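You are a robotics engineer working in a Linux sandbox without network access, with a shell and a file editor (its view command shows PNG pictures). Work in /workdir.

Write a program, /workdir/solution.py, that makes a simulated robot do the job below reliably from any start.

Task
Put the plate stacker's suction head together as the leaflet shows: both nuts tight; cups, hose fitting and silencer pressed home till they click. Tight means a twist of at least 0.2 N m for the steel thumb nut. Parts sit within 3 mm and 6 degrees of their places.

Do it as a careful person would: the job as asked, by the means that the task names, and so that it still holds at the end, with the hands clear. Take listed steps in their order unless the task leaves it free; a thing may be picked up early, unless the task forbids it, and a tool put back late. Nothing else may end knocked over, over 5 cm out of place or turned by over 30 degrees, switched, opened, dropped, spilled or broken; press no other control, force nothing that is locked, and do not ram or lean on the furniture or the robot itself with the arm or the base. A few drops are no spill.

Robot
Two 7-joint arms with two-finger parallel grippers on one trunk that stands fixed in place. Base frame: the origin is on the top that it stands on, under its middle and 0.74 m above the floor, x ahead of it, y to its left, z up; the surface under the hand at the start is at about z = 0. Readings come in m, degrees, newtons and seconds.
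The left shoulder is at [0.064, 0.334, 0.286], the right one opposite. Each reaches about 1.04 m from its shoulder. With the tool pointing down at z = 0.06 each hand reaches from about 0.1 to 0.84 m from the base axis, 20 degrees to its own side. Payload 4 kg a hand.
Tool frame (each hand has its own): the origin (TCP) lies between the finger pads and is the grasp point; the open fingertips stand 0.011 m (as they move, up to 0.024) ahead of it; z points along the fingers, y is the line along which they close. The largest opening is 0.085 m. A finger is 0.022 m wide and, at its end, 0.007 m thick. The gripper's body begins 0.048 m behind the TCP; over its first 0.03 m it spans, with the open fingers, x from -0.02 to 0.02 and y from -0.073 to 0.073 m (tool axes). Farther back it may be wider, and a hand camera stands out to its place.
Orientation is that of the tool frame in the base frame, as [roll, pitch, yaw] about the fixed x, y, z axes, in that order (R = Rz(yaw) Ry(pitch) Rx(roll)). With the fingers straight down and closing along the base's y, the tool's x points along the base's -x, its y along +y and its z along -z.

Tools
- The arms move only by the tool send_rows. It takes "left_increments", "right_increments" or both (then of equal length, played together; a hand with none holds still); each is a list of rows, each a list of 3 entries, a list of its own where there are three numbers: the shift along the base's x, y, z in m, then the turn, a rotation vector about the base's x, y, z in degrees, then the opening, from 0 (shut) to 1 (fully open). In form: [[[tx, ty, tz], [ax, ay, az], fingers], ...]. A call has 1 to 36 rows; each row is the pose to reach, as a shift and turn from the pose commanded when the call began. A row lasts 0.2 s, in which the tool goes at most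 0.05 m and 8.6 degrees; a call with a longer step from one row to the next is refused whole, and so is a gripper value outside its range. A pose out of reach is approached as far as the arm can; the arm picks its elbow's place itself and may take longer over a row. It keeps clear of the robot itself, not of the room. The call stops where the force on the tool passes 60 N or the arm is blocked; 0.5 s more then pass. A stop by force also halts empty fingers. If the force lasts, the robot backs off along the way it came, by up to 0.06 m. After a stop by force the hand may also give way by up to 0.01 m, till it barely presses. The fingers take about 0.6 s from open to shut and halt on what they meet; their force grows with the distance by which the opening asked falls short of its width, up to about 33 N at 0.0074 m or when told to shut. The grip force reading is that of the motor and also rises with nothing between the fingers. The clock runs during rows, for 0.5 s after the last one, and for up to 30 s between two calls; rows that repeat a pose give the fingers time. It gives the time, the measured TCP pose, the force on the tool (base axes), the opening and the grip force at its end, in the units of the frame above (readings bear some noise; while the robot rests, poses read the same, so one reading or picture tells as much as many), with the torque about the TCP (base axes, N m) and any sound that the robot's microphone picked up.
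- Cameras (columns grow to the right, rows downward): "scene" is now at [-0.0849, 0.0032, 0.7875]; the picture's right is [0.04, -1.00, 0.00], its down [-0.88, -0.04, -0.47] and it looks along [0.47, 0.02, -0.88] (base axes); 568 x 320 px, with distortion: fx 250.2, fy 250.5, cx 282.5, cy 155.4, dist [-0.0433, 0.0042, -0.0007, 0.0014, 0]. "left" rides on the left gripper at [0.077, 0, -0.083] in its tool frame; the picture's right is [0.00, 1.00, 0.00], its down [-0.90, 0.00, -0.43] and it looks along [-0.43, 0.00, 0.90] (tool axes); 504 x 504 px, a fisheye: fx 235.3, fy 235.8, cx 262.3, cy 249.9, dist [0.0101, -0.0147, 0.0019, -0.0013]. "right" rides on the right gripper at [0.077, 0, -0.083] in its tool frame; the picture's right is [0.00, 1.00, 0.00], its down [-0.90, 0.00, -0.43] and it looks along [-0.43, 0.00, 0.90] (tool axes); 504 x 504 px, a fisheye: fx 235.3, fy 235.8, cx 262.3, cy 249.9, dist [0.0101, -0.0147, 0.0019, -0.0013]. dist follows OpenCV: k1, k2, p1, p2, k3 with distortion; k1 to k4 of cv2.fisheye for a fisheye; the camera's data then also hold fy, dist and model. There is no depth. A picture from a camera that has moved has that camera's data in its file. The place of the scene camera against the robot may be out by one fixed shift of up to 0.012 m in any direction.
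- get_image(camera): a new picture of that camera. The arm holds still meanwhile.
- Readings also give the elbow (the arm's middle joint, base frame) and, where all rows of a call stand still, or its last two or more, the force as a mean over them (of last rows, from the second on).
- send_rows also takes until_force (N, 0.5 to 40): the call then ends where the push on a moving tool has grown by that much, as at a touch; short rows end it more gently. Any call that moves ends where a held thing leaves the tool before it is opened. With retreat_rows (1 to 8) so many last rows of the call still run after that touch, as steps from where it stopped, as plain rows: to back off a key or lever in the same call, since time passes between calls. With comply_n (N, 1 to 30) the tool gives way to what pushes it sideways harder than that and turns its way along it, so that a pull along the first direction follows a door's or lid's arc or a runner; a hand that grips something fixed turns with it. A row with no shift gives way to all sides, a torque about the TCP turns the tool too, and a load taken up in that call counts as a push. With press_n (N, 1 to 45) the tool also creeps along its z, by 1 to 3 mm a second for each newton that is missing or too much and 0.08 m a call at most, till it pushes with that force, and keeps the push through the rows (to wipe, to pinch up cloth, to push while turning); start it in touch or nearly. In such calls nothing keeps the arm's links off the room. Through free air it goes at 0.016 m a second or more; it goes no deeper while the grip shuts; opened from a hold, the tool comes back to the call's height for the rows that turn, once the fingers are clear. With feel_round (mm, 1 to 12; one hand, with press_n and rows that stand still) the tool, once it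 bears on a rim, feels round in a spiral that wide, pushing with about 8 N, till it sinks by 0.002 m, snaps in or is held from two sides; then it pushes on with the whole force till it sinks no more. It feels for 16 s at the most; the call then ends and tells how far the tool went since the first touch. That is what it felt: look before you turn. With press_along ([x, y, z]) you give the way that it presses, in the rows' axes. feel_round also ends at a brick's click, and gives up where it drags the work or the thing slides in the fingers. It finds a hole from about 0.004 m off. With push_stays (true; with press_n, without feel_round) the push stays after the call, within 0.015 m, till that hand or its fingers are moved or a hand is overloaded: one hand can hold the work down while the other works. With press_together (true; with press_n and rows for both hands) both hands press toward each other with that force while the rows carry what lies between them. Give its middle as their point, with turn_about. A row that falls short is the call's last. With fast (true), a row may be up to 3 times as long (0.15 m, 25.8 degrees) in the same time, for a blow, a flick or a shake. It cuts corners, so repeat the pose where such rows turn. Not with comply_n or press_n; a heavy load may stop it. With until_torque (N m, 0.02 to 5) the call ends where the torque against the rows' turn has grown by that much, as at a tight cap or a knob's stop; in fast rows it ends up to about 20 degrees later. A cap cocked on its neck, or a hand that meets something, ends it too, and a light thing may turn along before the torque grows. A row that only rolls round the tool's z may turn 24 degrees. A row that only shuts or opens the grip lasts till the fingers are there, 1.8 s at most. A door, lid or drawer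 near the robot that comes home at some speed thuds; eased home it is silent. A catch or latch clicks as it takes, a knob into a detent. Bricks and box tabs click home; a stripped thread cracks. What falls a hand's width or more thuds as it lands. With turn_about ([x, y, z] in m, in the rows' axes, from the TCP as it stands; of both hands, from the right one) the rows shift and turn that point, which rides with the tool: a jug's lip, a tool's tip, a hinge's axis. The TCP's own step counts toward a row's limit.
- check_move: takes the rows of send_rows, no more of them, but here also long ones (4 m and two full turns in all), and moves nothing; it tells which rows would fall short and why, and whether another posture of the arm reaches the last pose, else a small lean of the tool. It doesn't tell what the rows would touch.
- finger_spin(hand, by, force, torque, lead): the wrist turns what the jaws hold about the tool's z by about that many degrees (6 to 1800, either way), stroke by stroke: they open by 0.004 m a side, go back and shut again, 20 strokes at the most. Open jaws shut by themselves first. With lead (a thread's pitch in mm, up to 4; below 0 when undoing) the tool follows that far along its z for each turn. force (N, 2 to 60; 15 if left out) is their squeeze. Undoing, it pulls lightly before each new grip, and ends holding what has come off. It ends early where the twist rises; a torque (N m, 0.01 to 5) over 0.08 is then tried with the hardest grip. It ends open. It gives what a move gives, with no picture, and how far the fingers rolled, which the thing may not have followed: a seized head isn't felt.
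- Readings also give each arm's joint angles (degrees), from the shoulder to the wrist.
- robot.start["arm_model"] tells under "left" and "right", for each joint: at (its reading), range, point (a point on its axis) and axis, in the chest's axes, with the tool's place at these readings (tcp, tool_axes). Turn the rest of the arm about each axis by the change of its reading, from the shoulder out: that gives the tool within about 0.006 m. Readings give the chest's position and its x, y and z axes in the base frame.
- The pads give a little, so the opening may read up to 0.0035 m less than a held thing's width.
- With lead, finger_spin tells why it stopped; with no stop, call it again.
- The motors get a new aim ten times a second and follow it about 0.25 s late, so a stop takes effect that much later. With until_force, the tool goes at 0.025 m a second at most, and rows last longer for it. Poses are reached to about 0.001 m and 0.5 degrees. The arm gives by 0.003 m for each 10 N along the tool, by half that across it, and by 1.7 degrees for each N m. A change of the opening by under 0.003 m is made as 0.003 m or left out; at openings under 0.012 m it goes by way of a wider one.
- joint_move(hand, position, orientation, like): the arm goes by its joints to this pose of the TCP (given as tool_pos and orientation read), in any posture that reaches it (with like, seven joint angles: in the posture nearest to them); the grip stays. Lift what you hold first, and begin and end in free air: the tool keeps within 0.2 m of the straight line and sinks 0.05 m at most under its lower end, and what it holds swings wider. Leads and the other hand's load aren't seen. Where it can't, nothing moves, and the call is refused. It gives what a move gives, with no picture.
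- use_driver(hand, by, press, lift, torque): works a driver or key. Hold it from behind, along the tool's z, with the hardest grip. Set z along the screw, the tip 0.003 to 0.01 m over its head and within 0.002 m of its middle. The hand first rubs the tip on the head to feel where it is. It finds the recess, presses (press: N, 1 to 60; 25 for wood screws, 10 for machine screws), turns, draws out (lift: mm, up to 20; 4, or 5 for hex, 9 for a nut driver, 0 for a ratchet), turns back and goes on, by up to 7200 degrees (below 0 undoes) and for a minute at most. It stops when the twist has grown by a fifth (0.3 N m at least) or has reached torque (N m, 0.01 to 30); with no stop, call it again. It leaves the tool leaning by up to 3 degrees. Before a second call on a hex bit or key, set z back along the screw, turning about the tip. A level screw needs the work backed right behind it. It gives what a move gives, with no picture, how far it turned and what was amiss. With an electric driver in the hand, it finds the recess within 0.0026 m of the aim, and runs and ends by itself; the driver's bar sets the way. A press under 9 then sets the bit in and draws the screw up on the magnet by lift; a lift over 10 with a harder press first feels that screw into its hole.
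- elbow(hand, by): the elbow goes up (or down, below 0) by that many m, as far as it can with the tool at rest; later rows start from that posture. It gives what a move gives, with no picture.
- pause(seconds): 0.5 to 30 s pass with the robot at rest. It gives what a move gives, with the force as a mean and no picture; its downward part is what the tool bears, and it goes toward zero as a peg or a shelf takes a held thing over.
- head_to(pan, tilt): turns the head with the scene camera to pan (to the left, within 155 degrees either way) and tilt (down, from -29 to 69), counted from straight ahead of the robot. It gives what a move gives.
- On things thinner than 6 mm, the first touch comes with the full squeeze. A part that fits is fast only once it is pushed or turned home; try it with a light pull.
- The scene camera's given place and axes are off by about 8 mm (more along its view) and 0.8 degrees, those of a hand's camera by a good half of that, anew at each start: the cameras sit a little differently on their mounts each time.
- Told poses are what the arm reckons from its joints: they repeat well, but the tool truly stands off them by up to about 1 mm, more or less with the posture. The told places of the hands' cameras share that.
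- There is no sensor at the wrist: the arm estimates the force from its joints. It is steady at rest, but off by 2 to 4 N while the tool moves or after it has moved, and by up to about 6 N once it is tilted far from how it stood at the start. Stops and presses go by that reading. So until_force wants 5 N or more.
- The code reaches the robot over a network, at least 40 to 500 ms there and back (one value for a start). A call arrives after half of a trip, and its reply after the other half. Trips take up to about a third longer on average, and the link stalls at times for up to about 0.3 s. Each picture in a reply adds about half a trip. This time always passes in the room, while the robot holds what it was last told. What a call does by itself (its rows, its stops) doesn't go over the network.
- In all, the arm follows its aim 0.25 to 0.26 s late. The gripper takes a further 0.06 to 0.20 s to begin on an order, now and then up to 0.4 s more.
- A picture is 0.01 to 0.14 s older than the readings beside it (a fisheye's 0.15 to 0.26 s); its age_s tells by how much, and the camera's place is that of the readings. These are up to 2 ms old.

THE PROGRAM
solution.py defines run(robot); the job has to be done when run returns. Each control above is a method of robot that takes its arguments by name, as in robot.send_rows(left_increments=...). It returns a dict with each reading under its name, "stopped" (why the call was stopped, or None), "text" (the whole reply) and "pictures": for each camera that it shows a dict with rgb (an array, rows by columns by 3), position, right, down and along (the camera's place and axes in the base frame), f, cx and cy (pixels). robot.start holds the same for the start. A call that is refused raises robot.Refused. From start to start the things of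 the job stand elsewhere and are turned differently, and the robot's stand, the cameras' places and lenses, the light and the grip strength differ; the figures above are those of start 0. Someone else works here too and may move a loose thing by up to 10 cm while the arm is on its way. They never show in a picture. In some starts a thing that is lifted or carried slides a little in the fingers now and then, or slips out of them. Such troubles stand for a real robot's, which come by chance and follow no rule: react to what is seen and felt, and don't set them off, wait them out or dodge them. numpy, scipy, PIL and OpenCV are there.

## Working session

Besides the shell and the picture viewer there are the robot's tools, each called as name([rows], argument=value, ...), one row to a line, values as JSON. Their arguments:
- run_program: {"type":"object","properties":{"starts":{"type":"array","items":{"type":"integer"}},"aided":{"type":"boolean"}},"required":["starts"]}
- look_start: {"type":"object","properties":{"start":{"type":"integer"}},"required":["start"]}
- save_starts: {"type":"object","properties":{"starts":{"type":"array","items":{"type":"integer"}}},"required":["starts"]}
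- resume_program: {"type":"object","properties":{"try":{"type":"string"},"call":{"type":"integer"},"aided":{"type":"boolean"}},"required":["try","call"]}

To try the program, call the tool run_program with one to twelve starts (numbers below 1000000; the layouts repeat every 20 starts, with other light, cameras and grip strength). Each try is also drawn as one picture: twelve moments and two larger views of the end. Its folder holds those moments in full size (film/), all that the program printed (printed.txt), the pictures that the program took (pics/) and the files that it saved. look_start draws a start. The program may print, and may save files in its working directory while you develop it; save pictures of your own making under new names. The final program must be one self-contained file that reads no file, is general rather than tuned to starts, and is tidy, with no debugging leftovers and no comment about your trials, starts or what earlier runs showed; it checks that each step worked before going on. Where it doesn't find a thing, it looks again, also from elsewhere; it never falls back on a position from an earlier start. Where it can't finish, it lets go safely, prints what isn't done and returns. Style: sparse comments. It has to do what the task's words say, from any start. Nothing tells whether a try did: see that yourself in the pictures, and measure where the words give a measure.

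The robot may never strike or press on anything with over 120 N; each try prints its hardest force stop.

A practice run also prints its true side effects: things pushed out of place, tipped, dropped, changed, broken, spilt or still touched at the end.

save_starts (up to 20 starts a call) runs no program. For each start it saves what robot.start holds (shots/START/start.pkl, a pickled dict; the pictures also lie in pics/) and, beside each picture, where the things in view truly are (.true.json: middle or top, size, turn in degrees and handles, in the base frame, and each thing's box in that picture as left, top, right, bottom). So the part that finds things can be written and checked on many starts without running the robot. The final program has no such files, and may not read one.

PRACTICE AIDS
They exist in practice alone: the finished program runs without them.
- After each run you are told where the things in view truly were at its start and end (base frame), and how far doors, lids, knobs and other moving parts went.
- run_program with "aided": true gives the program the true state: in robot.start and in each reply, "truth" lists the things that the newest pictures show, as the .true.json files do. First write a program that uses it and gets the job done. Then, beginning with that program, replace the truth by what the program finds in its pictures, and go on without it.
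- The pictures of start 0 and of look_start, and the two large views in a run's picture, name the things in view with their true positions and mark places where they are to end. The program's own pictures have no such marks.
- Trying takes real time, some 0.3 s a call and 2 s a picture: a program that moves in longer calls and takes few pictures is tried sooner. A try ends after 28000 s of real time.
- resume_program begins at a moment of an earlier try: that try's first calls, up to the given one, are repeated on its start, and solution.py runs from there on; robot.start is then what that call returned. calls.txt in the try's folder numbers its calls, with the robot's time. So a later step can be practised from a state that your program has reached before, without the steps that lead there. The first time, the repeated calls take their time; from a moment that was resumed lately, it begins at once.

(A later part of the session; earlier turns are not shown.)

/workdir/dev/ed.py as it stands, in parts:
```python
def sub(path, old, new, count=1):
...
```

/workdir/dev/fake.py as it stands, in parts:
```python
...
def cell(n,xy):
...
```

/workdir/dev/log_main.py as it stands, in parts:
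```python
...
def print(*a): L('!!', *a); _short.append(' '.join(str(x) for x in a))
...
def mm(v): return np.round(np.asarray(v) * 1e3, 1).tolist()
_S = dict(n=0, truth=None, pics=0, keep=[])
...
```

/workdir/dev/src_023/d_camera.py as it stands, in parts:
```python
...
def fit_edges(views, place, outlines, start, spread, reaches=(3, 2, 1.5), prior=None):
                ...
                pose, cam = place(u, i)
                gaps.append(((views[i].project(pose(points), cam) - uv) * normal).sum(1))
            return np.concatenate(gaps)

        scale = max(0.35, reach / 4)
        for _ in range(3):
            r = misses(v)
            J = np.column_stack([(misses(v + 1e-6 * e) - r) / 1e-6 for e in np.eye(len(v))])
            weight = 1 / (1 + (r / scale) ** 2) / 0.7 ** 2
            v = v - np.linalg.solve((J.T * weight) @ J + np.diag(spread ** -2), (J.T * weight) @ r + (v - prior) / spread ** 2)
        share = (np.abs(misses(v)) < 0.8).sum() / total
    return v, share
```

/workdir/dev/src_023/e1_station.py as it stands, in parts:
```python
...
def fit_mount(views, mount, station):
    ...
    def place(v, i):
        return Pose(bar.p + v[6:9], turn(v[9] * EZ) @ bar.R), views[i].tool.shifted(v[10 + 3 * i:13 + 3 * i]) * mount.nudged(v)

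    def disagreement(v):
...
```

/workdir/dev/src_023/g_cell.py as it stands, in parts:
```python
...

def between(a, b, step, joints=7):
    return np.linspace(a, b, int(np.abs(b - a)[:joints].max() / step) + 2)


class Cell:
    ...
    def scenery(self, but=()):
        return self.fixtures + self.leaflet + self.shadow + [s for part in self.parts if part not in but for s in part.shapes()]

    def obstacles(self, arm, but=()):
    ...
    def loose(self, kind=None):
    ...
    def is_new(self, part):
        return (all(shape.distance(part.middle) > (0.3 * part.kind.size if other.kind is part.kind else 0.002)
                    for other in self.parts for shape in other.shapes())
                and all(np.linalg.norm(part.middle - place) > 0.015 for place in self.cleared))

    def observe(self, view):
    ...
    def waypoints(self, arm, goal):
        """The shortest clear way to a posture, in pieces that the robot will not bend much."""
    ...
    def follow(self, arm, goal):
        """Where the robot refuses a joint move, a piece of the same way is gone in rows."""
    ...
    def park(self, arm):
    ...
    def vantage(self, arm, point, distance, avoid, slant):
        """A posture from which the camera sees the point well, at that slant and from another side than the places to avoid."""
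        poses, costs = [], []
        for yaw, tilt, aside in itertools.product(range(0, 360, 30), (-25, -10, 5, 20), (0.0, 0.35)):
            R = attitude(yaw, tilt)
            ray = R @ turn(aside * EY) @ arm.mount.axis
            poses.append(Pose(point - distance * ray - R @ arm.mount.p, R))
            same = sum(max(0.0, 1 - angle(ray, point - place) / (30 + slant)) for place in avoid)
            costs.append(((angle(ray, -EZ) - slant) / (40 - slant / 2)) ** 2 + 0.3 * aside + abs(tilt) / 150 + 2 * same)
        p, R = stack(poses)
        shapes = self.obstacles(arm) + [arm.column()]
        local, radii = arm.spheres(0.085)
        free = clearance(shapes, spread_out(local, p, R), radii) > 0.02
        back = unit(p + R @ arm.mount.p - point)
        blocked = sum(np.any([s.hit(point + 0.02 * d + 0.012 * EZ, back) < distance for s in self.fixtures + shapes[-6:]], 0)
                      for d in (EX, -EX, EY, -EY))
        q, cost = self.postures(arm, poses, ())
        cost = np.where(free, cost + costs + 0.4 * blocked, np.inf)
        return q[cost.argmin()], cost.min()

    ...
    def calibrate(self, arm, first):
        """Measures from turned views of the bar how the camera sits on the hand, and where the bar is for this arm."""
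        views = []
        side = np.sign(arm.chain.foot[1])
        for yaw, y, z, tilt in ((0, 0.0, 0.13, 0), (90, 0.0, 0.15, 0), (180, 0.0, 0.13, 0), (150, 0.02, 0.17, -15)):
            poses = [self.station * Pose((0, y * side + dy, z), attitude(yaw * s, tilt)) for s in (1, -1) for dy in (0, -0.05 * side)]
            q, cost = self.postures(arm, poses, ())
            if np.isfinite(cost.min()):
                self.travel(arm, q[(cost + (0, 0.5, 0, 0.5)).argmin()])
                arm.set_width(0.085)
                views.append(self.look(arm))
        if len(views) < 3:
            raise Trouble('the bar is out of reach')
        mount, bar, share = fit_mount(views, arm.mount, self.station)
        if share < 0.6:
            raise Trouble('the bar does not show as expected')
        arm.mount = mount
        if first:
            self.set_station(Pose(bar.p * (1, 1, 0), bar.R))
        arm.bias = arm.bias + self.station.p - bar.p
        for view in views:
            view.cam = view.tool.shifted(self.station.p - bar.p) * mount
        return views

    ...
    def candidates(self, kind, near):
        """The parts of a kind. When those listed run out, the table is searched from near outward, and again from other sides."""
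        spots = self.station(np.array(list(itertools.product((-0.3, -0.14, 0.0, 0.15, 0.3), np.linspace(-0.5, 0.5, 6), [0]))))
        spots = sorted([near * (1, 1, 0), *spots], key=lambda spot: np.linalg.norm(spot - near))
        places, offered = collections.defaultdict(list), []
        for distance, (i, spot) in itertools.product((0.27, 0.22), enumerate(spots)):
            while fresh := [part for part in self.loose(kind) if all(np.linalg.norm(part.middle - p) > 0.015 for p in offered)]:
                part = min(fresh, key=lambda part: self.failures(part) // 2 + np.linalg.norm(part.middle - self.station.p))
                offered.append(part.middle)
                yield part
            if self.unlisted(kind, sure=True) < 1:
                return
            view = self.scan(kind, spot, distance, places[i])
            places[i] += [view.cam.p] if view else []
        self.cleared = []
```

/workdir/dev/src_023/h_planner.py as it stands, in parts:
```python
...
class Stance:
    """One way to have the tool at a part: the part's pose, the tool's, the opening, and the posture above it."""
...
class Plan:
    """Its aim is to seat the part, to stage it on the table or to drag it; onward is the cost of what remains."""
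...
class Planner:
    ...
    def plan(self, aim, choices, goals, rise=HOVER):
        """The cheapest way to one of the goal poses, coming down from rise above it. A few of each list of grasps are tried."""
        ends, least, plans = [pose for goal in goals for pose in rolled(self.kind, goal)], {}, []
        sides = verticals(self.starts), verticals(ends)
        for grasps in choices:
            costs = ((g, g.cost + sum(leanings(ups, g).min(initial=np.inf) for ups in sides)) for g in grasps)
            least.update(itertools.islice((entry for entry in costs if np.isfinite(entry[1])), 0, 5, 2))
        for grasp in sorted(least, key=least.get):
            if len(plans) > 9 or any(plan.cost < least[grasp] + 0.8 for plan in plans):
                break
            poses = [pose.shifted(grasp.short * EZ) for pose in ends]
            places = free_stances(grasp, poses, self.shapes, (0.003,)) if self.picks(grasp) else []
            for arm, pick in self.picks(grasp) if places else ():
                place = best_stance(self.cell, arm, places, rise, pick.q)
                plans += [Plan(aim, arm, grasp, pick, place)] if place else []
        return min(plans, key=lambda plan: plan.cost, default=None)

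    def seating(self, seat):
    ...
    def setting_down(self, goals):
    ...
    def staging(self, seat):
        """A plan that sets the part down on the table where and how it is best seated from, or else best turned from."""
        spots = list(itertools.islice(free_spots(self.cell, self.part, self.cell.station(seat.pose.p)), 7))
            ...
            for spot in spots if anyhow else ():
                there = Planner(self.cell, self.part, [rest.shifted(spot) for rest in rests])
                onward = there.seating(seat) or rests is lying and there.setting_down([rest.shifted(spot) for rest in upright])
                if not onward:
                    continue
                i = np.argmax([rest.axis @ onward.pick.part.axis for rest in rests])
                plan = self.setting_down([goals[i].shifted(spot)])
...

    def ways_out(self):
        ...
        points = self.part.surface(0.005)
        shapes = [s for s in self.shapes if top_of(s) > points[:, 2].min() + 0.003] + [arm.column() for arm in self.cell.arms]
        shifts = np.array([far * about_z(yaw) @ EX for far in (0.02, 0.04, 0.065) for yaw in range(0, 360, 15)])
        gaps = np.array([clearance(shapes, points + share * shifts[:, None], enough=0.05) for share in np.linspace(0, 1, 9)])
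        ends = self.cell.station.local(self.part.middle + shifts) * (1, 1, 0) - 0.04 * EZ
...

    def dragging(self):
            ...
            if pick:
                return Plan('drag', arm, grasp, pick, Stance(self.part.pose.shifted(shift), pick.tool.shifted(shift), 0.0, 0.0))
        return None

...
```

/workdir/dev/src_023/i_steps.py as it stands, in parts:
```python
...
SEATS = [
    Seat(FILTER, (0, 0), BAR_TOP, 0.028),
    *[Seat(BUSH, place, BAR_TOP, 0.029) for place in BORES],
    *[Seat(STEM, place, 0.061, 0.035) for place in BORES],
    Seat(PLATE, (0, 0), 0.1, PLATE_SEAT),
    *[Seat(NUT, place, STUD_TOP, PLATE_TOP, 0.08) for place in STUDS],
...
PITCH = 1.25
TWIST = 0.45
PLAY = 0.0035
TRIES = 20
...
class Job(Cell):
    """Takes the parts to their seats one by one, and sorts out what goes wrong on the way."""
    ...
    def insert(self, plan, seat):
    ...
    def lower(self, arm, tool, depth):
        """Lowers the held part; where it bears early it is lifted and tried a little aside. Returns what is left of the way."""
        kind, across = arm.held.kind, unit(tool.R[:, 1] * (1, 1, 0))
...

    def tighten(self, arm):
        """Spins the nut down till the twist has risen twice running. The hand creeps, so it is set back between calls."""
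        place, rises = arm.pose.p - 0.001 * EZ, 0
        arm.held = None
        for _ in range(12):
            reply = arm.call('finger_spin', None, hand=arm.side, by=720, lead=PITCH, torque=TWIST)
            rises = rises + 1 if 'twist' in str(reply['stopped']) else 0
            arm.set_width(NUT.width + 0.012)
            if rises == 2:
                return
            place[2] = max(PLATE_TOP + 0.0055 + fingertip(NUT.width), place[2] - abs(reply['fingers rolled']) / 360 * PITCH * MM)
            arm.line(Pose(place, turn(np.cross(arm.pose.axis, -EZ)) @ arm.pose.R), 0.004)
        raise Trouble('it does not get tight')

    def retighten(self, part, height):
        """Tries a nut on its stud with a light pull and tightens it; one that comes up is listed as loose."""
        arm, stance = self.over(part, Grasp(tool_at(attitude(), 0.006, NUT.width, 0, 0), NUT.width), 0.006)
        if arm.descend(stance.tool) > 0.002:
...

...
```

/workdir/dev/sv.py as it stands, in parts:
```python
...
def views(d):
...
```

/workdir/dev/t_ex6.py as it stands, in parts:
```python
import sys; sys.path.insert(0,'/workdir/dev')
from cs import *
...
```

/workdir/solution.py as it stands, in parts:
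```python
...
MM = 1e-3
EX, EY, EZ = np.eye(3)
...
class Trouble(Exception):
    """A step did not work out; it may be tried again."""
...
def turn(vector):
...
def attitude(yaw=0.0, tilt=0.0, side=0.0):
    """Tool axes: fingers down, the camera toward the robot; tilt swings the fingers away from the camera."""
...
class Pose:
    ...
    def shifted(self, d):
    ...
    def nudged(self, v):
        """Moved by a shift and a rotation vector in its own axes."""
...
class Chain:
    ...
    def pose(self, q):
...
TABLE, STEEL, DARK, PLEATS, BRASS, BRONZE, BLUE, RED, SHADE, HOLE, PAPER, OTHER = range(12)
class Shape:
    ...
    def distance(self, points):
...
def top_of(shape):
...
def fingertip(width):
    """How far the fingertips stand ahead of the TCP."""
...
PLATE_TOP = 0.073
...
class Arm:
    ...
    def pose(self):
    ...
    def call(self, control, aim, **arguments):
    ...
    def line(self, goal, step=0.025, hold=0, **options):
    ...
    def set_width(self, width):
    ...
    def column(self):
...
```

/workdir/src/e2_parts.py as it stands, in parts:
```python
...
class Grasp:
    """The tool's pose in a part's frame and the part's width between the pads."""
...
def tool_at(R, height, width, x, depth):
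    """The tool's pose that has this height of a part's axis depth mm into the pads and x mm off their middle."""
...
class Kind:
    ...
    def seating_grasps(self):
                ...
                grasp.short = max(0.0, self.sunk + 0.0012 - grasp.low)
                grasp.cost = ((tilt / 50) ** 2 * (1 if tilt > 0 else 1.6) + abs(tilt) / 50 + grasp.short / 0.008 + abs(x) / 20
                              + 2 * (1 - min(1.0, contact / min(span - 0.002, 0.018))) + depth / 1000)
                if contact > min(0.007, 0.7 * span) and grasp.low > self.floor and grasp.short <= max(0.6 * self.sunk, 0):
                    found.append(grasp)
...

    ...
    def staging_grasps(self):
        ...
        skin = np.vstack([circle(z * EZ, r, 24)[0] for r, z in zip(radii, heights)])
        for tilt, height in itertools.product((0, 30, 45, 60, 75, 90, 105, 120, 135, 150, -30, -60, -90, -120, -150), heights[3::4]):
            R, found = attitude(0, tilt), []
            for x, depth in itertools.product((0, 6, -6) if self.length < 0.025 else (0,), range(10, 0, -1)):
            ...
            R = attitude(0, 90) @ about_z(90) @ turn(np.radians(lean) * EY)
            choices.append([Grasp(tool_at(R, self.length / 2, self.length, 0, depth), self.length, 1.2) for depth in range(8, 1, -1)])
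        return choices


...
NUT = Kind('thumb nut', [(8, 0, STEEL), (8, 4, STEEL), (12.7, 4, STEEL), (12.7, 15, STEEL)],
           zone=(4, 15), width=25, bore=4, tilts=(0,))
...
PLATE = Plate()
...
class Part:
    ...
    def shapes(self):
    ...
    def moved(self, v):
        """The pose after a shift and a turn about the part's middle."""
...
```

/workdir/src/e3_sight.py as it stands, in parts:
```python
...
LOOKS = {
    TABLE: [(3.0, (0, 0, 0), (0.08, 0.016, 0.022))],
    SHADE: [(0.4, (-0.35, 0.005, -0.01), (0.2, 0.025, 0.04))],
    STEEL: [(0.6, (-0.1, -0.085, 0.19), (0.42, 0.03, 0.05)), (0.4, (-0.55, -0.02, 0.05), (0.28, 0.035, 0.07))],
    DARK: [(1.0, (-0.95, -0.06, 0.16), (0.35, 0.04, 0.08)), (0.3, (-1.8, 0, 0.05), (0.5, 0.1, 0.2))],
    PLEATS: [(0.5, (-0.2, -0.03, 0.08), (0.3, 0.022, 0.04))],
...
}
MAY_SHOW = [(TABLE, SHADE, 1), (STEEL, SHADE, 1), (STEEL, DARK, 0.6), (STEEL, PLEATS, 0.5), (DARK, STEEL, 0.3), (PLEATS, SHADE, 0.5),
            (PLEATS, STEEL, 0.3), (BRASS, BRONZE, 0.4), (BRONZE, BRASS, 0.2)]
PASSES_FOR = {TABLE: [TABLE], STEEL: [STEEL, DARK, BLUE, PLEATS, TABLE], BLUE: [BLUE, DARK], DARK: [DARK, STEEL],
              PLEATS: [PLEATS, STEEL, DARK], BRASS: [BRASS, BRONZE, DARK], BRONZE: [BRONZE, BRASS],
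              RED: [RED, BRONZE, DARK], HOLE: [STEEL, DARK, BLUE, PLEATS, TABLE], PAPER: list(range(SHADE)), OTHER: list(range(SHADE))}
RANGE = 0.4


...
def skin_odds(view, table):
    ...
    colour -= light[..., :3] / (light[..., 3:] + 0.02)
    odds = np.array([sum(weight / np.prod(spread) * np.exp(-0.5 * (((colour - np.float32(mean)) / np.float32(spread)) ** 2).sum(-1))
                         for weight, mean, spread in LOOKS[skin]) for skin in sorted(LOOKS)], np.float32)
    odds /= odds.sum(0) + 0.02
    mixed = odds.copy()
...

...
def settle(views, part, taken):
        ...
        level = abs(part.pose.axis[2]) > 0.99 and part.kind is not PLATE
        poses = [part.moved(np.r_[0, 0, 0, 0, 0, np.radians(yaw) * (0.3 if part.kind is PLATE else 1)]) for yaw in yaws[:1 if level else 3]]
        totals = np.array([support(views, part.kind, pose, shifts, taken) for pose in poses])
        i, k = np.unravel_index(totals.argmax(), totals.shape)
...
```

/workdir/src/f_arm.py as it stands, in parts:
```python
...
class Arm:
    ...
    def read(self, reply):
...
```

```bash
cd /workdir && python - <<'E'
import glob,re
for f in sorted(glob.glob('runs/0[12]*/log.txt')):
    L=open(f).read().split('\n')
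    for i,l in enumerate(L):
        if l.startswith('!!') and 'slipped' in l and not any('## DROP' in x for x in L[i-4:i]):
            prev=[x for x in L[max(0,i-3):i]]
            def short(x):
                m=re.match(r'  c(\d+) t(\d+) (.) (\w+) .*?p(\[.*?\]).*?w([\d.]+)',x); return f"c{m[1]} t{m[2]} {m[4][:4]} {m[5].replace(' ','')} w{m[6]}" if m else x.strip()[:30]
            print(f.split('/')[1],l[3:].split(':')[0],'|',' ; '.join(short(x) for x in prev[-2:]))
E
```

```text
019_start12 dust filter | c43 t96 send [-95.1,-52.6,50.9] w21.1 ; c44 t98 send [-95.0,-53.1,100.8] w21.1
019_start12 plunger stem | c263 t518 send [4.1,343.4,66.2] w10.1 ; c264 t520 send [3.3,343.7,116.4] w10.1
019_start17 guide bush | c76 t163 send [-63.8,85.5,48.8] w36.4 ; c77 t164 send [-63.8,85.5,48.8] w20.4
019_start17 hose fitting | c395 t1190 send [117.7,9.3,27.4] w31.2 ; c396 t1191 send [117.7,9.3,27.3] w15.6
019_start5 thumb nut | c307 t815 send [-2.5,77.7,107.4] w39.5 ; c308 t816 send [-2.5,77.9,107.4] w24.9
019_start7 guide bush | c103 t227 send [-136.3,44.6,48.8] w20.3 ; c104 t229 send [-136.5,44.8,98.8] w20.3
020_start12 thumb nut | c399 t842 send [93.0,-96.4,28.1] w39.4 ; c400 t843 send [92.9,-96.4,28.0] w25.7
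020_start12 thumb nut | c748 t5026 send [156.6,-162.8,27.9] w39.8 ; c749 t5027 send [156.6,-162.8,27.8] w24.2
020_start12 thumb nut | c1020 t8370 send [114.2,-141.1,28.3] w39.4 ; c1021 t8371 send [114.1,-141.2,28.1] w24.2
020_start12 thumb nut | c1079 t8495 send [-150.1,50.3,27.8] w25.7 ; c1080 t8496 send [-150.2,50.5,78.0] w25.7
020_start7 guide bush | c105 t229 send [-137.0,44.7,48.8] w20.3 ; c106 t230 send [-136.3,44.5,98.1] w20.3
020_start7 thumb nut | c359 t1005 send [123.8,127.2,28.0] w25.6 ; c360 t1006 send [123.9,127.3,78.7] w25.6
020_start7 thumb nut | c549 t1461 send [126.2,24.0,28.1] w39.5 ; c550 t1462 send [126.1,24.0,28.0] w26.0
020_start7 thumb nut | c566 t1488 send [136.9,24.2,28.5] w25.3 ; c567 t1490 send [137.2,24.1,78.1] w25.3
021_start10 keeper plate | c509 t1036 send [100.2,260.0,33.0] w70.6 ; c510 t1038 send [100.2,260.1,33.0] w56.2
021_start7 thumb nut | c458 t1291 send [-131.2,-349.9,25.0] w26.0 ; c459 t1293 send [-131.3,-349.9,75.3] w26.0
022_start104 guide bush | c83 t183 send [-115.7,65.6,48.3] w21.1 ; c84 t185 send [-115.3,65.8,98.8] w21.1
022_start115 thumb nut | c459 t908 send [-157.1,-150.9,28.2] w24.1 ; c460 t910 send [-157.4,-150.2,78.5] w24.1
022_start119 thumb nut | c402 t892 send [-16.9,50.3,104.4] w25.2 ; c403 t894 send [-16.7,50.7,153.7] w24.9
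022_start119 thumb nut | c509 t1492 send [-1.4,-231.9,48.9] w25.5 ; c510 t1494 send [-1.0,-232.1,99.2] w25.5
022_start119 suction cup | c606 t2134 send [-37.7,-223.4,51.2] w26.1 ; c607 t2136 send [-37.8,-223.4,101.6] w27.5
022_start119 silencer | c886 t2870 send [-165.8,-194.7,23.5] w16.8 ; c887 t2872 send [-166.4,-195.3,73.2] w16.8
023_start200 guide bush | c169 t394 send [-149.9,123.2,48.8] w21.9 ; c170 t396 send [-150.3,122.9,99.2] w21.9
023_start200 suction cup | c483 t1340 send [-37.4,-294.4,51.9] w26.0 ; c484 t1342 send [-37.9,-293.4,100.9] w27.5
023_start206 dust filter | c44 t127 send [117.7,-257.2,51.6] w21.1 ; c45 t129 send [117.8,-257.4,102.2] w21.1
023_start208 thumb nut | c275 t836 send [238.4,-357.5,28.9] w39.6 ; c276 t838 send [238.4,-357.5,28.8] w25.2
023_start208 thumb nut | c320 t961 send [125.2,-75.9,79.2] w25.5 ; c321 t963 join [125.2,-75.7,130.1] w14.4
023_start213 keeper plate | c219 t399 send [100.1,259.4,33.1] w56.2 ; c220 t401 send [100.4,260.1,83.3] w56.2
023_start214 suction cup | c378 t1320 send [-42.3,-217.1,56.7] w26.4 ; c379 t1322 send [-41.9,-217.1,106.5] w27.6
023_start214 hose fitting | c555 t1676 send [-219.1,-83.6,22.7] w15.6 ; c556 t1678 send [-219.0,-84.1,72.7] w15.6
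023_start218 hose fitting | c494 t1400 send [141.6,-176.0,25.6] w15.7 ; c495 t1402 send [141.4,-176.3,75.4] w15.7
023_start219 keeper plate | c230 t473 send [99.9,260.0,33.6] w56.0 ; c231 t475 send [101.0,259.3,83.3] w56.0
```

```bash
cd /workdir && python - <<'E'
import glob,re,numpy as np
for f in sorted(glob.glob('runs/02[23]*/log.txt')+glob.glob('runs/019*/log.txt')):
    L=open(f).read().split('\n')
    for i,l in enumerate(L):
        if l.startswith('!!') and 'slipped' in l and not any('## DROP' in x for x in L[i-4:i]):
            def pos(x):
                m=re.match(r'  c(\d+) t(\d+) (.) (\w+) .*?p(\[.*?\])',x); return m and (int(m[2]),np.round(eval(m[5])).astype(int).tolist())
            a=next(pos(x) for x in L[i-1::-1] if pos(x)); b=next(pos(x) for x in L[i+1:] if pos(x))
            nxt=next((x.strip()[:90] for x in L[i+1:] if 'measured' in x or 'examined' in x),'')
            print(f.split('/')[1][9:],l[3:].split(':')[0][-6:],a,b,re.sub(r'^\w+ [a-z ]+','',nxt))
E
```

```text
12 filter (98, [-95, -53, 101]) (102, [-95, -53, 191]) [-147.3, -42.3, 18.8] tilt 180 share 0.76 truth-belief [0.1, -0.8, 0.
12 r stem (520, [3, 344, 116]) (523, [52, 255, 177]) 
17 e bush (164, [-64, 86, 49]) (168, [-64, 86, 131]) [-80.5, 99.3, 9.0] tilt 82 share 0.82 truth-belief [-0.4, -0.7, -0.0] 
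17 itting (1191, [118, 9, 27]) (1194, [117, 10, 118]) [137.6, 30.8, 7.8] tilt 90 share 0.86
5 mb nut (816, [-2, 78, 107]) (819, [-3, 78, 175]) [187.4, 12.1, 7.4] tilt 0 share 0.78 truth-belief [1.2, 1.7, 0.6] tilt 
7 e bush (229, [-136, 45, 99]) (234, [-53, 35, 162]) [-80.0, 52.8, 8.9] tilt 83 share 0.83 truth-belief [-0.3, 0.2, 0.1] ti
104 e bush (185, [-115, 66, 99]) (188, [-116, 65, 189]) [-75.7, 43.3, 9.2] -> ('guide bush', [-75.7, 43.3, 9.2], 'tilt', 82, '
115 mb nut (910, [-157, -150, 78]) (921, [117, 47, 132]) [133.0, 21.6, 5.5] -> ('thumb nut', [133.0, 21.5, 7.6], 'tilt', 180, ''
119 mb nut (894, [-17, 51, 154]) (902, [169, 204, 135]) [87.2, 299.3, 12.7] -> ('thumb nut', [91.7, 297.8, 15.0], 'tilt', 90, '
119 mb nut (1494, [-1, -232, 99]) (1498, [12, -132, 169]) [27.5, -180.3, 8.4] -> ('thumb nut', [26.0, -181.9, 10.2], 'tilt', 24, 
119 on cup (2136, [-38, -223, 102]) (2146, [-137, 232, 125]) [-41.9, -259.4, 31.3] -> ('suction cup', [-41.9, -259.4, 31.3], 'tilt
119 lencer (2872, [-166, -195, 73]) (2878, [-112, -198, 123]) [-207.7, -200.4, 8.4] -> ('silencer', [-207.7, -200.4, 8.4], 'tilt', 90,
200 e bush (396, [-150, 123, 99]) (399, [-59, 74, 160]) [-109.8, 75.5, 9.5] -> ('guide bush', [-109.8, 75.5, 9.5], 'tilt', 82,
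200 on cup (1342, [-38, -293, 101]) (1348, [-108, -80, 133]) [-120.7, -83.4, 11.0] -> ('suction cup', [-120.7, -83.4, 11.0], 'tilt
206 filter (129, [118, -257, 102]) (134, [64, -73, 162]) [170.5, 84.4, 10.7] -> ('dust filter', [170.5, 84.4, 10.7], 'tilt', 9
208 mb nut (838, [238, -358, 29]) (841, [239, -357, 119]) [234.0, -340.6, 13.2] -> ('thumb nut', [233.2, -340.4, 12.5], 'tilt', 9
208 mb nut (963, [125, -76, 130]) (965, [126, -76, 171]) [138.5, -24.6, 5.9] -> ('thumb nut', [138.2, -24.8, 8.0], 'tilt', 180, 
213  plate (401, [100, 260, 83]) (404, [102, 260, 166]) [100.5, 260.7, 14.8] -> ('keeper plate', [100.5, 260.7, 14.8], 'tilt
214 on cup (1322, [-42, -217, 106]) (1326, [9, -122, 186]) [55.2, -197.2, 11.2] -> ('suction cup', [55.2, -197.2, 11.2], 'tilt',
214 itting (1678, [-219, -84, 73]) (1689, [-7, -400, 183]) [-53.6, -410.1, 8.2] -> ('hose fitting', [-53.6, -410.1, 8.3], 'tilt
218 itting (1402, [141, -176, 75]) (1404, [142, -176, 116]) [141.2, -60.9, 8.4] -> ('hose fitting', [141.1, -60.9, 8.4], 'tilt',
219  plate (475, [101, 259, 83]) (480, [99, 210, 178]) [98.5, 223.8, 14.9] -> ('keeper plate', [98.6, 223.8, 14.9], 'tilt',
```

```bash
cd /workdir && cat > /tmp/e.py <<'E'
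import sys; sys.path.insert(0,'/workdir/dev')
from ed import *
between('i_steps.py','    def tighten(self, arm):','    def retighten','''    def tighten(self, arm):
        """Spins the nut down till the twist has risen twice running; a grip that skids is asked for a little less."""
        place, rises, twist = arm.pose.p - 0.001 * EZ, 0, TWIST
        arm.held = None
        for _ in range(12):
            reply = arm.call('finger_spin', None, hand=arm.side, by=720, lead=PITCH, torque=twist)
            rises, rolled_by = rises + 1 if 'twist' in str(reply['stopped']) else 0, abs(reply['fingers rolled'])
            arm.set_width(NUT.width + 0.012)
            if rises == 2:
                return
            if not rises and rolled_by < 700:
                twist = max(twist - 0.05, LEAST_TWIST)
            place[2] = max(PLATE_TOP + 0.0055 + fingertip(NUT.width), place[2] - rolled_by / 360 * PITCH * MM)
            arm.line(Pose(place, turn(np.cross(arm.pose.axis, -EZ)) @ arm.pose.R), 0.004)
        raise Trouble('it does not get tight')

''')
sub('i_steps.py','TWIST = 0.45\n','TWIST, LEAST_TWIST = 0.45, 0.35\n')
sub('d_camera.py',"""            v = v - np.linalg.solve((J.T * weight) @ J + np.diag(spread ** -2), (J.T * weight) @ r + (v - prior) / spread ** 2)
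""","""            weighted = J.T / (1 + (r / scale) ** 2) / 0.7 ** 2
            v = v - np.linalg.solve(weighted @ J + np.diag(spread ** -2), weighted @ r + (v - prior) / spread ** 2)
""")
sub('d_camera.py',"""            weight = 1 / (1 + (r / scale) ** 2) / 0.7 ** 2
""","")
sub('e1_station.py',"""        return Pose(bar.p + v[6:9], turn(v[9] * EZ) @ bar.R), views[i].tool.shifted(v[10 + 3 * i:13 + 3 * i]) * mount.nudged(v)
""","""        tool = views[i].tool.shifted(v[10 + 3 * i:13 + 3 * i])
        return Pose(bar.p + v[6:9], turn(v[9] * EZ) @ bar.R), tool * mount.nudged(v)
""")
sub('e2_parts.py',"""                grasp.cost = ((tilt / 50) ** 2 * (1 if tilt > 0 else 1.6) + abs(tilt) / 50 + grasp.short / 0.008 + abs(x) / 20
                              + 2 * (1 - min(1.0, contact / min(span - 0.002, 0.018))) + depth / 1000)
""","""                grasp.cost = ((tilt / 50) ** 2 * (1 if tilt > 0 else 1.6) + abs(tilt) / 50 + abs(x) / 20 + depth / 1000
                              + grasp.short / 0.008 + 2 * (1 - min(1.0, contact / min(span - 0.002, 0.018))))
""")
sub('e2_parts.py',"""        for tilt, height in itertools.product((0, 30, 45, 60, 75, 90, 105, 120, 135, 150, -30, -60, -90, -120, -150), heights[3::4]):
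""","""        for tilt, height in itertools.product((0, *range(30, 151, 15), *range(-30, -151, -30)), heights[3::4]):
""")
sub('e2_parts.py',"""            choices.append([Grasp(tool_at(R, self.length / 2, self.length, 0, depth), self.length, 1.2) for depth in range(8, 1, -1)])
""","""            tools = [tool_at(R, self.length / 2, self.length, 0, depth) for depth in range(8, 1, -1)]
            choices.append([Grasp(tool, self.length, 1.2) for tool in tools])
""")
between('e3_sight.py','MAY_SHOW = ','RANGE = ','''MAY_SHOW = [(TABLE, SHADE, 1), (STEEL, SHADE, 1), (STEEL, DARK, 0.6), (STEEL, PLEATS, 0.5), (DARK, STEEL, 0.3),
            (PLEATS, SHADE, 0.5), (PLEATS, STEEL, 0.3), (BRASS, BRONZE, 0.4), (BRONZE, BRASS, 0.2)]
PASSES_FOR = {TABLE: [TABLE], STEEL: [STEEL, DARK, BLUE, PLEATS, TABLE], BLUE: [BLUE, DARK], DARK: [DARK, STEEL],
              PLEATS: [PLEATS, STEEL, DARK], BRASS: [BRASS, BRONZE, DARK], BRONZE: [BRONZE, BRASS],
              RED: [RED, BRONZE, DARK], HOLE: [STEEL, DARK, BLUE, PLEATS, TABLE],
              PAPER: list(range(SHADE)), OTHER: list(range(SHADE))}
''')
sub('e3_sight.py',"""    odds = np.array([sum(weight / np.prod(spread) * np.exp(-0.5 * (((colour - np.float32(mean)) / np.float32(spread)) ** 2).sum(-1))
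                         for weight, mean, spread in LOOKS[skin]) for skin in sorted(LOOKS)], np.float32)
""","""
    def density(weight, mean, spread):
        return weight / np.prod(spread) * np.exp(-0.5 * (((colour - np.float32(mean)) / np.float32(spread)) ** 2).sum(-1))

    odds = np.array([sum(density(*look) for look in LOOKS[skin]) for skin in sorted(LOOKS)], np.float32)
""")
sub('e3_sight.py',"""        poses = [part.moved(np.r_[0, 0, 0, 0, 0, np.radians(yaw) * (0.3 if part.kind is PLATE else 1)]) for yaw in yaws[:1 if level else 3]]
""","""        turns = np.radians(yaws[:1 if level else 3]) * (0.3 if part.kind is PLATE else 1)
        poses = [part.moved(np.r_[0, 0, 0, 0, 0, yaw]) for yaw in turns]
""")
sub('g_cell.py',"""        return self.fixtures + self.leaflet + self.shadow + [s for part in self.parts if part not in but for s in part.shapes()]
""","""        parts = [shape for part in self.parts if part not in but for shape in part.shapes()]
        return self.fixtures + self.leaflet + self.shadow + parts
""")
sub('g_cell.py',"A posture from which the camera sees the point well, at that slant and from another side than the places to avoid.","A posture from which the camera sees the point at that slant, and not from the places to avoid.")
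sub('g_cell.py',"""            poses = [self.station * Pose((0, y * side + dy, z), attitude(yaw * s, tilt)) for s in (1, -1) for dy in (0, -0.05 * side)]
""","""            poses = [self.station * Pose((0, y * side + dy, z), attitude(yaw * s, tilt))
                     for s in (1, -1) for dy in (0, -0.05 * side)]
""")
sub('g_cell.py',"The parts of a kind. When those listed run out, the table is searched from near outward, and again from other sides.","The parts of a kind. When those listed run out, the table is searched twice over, from near outward.")
sub('g_cell.py',"""        spots = self.station(np.array(list(itertools.product((-0.3, -0.14, 0.0, 0.15, 0.3), np.linspace(-0.5, 0.5, 6), [0]))))
""","""        spots = self.station([(x, y, 0) for x in (-0.3, -0.14, 0.0, 0.15, 0.3) for y in np.linspace(-0.5, 0.5, 6)])
""")
sub('g_cell.py',"""            while fresh := [part for part in self.loose(kind) if all(np.linalg.norm(part.middle - p) > 0.015 for p in offered)]:
""","""            while fresh := [part for part in self.loose(kind) if apart(part.middle, offered)]:
""")
sub('g_cell.py',"""        return (all(shape.distance(part.middle) > (0.3 * part.kind.size if other.kind is part.kind else 0.002)
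                    for other in self.parts for shape in other.shapes())
                and all(np.linalg.norm(part.middle - place) > 0.015 for place in self.cleared))
""","""        return apart(part.middle, self.cleared) and all(
            shape.distance(part.middle) > (0.3 * part.kind.size if other.kind is part.kind else 0.002)
            for other in self.parts for shape in other.shapes())
""")
sub('g_cell.py',"""def between(a, b""","""def apart(point, places):
    return all(np.linalg.norm(point - place) > 0.015 for place in places)


def between(a, b""")
sub('h_planner.py',"The cheapest way to one of the goal poses, coming down from rise above it. A few of each list of grasps are tried.","The cheapest way to one of the goals, coming down from rise above it, with a few of each list of grasps.")
sub('h_planner.py',"""                onward = there.seating(seat) or rests is lying and there.setting_down([rest.shifted(spot) for rest in upright])
""","""                onward = there.seating(seat)
                if not onward and rests is lying:
                    onward = there.setting_down([rest.shifted(spot) for rest in upright])
""")
sub('h_planner.py',"""        shapes = [s for s in self.shapes if top_of(s) > points[:, 2].min() + 0.003] + [arm.column() for arm in self.cell.arms]
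""","""        shapes = [s for s in self.shapes if top_of(s) > points[:, 2].min() + 0.003]
        shapes += [arm.column() for arm in self.cell.arms]
""")
sub('h_planner.py',"""                return Plan('drag', arm, grasp, pick, Stance(self.part.pose.shifted(shift), pick.tool.shifted(shift), 0.0, 0.0))
""","""                place = Stance(self.part.pose.shifted(shift), pick.tool.shifted(shift), 0.0, 0.0)
                return Plan('drag', arm, grasp, pick, place)
""")
sub('i_steps.py',"Lowers the held part; where it bears early it is lifted and tried a little aside. Returns what is left of the way.","Lowers the held part, trying a little aside where it bears early. Returns what is left of the way.")
E
python /tmp/e.py; ./build.sh; awk 'length>125' solution.py; cat > dev/plate_main.py <<'E'


CAP = 2200
TRIES = 12
_S['tail'] = 1
SALT = 3
_grip = Job.grip
def _grip2(job, plan, kind):
    _grip(job, plan, kind)
    rng, arm = _S['rng'], plan.arm
    if _S['drop'] > 0:
        _S['drop'] -= 1
        u = rng.uniform(0.1, 1.0)
        if not job.other(arm).parked: job.park(job.other(arm))
        way = [arm.q] + job.waypoints(arm, plan.place.q)
        s = min(u, 1) * (len(way) - 1); i = min(int(s), len(way) - 2)
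        try: job.follow(arm, way[i] + (s - i) * (way[i + 1] - way[i]))
        except Trouble:
            if not arm.held: raise
        L('## DROP', kind.name, round(u, 2), mm(arm.pose.p - job.station.p))
        arm.held = None; _S['looks'] = 0
        arm.set_width(arm.width + 0.012 + 2 * kind.give); arm.set_width(0)
        raise Trouble('it slipped out of the fingers')
Job.grip = _grip2
_fit3 = Job.fit
def _fit4(job, seat):
    if 'rng' not in _S: _S['rng'] = np.random.default_rng([SALT, int(abs(job.station.p.sum()) * 1e7)])
    _S['drop'] = 3 * (seat.kind is PLATE)
    _S['looks'] = 0
    try: _fit3(job, seat)
    except (Trouble, _GiveUp) as t:
        L('## FAILED', seat.kind.name); _S.setdefault('lost', []).append((seat.kind.name, _S['drop']))
        raise Trouble('DEV lost')
Job.fit = _fit4
_scan = Job.scan
def _scan2(job, *a, **k):
    if job.failed:
        _S['looks'] += 1
        if _S['looks'] > 8: raise _GiveUp()
    return _scan(job, *a, **k)
Job.scan = _scan2
class _GiveUp(BaseException): pass
del SEATS[10:]
_run3 = run
def run(robot):
    _run3(robot); _b.print('lost', _S.get('lost'))
E
./build.sh dev/log_main.py dev/plate_main.py; python dev/t_ex6.py 022_030 022_055
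```

```text
022_030 dust filter 68 (67, array([ 0.4,  0.1, -1.2]), True)
   plan ('stage', np.float64(1.9))
022_055 guide bush 69 (69, array([-0.3,  0.3,  0.7]), True)
   plan ('stage', np.float64(2.1))
```

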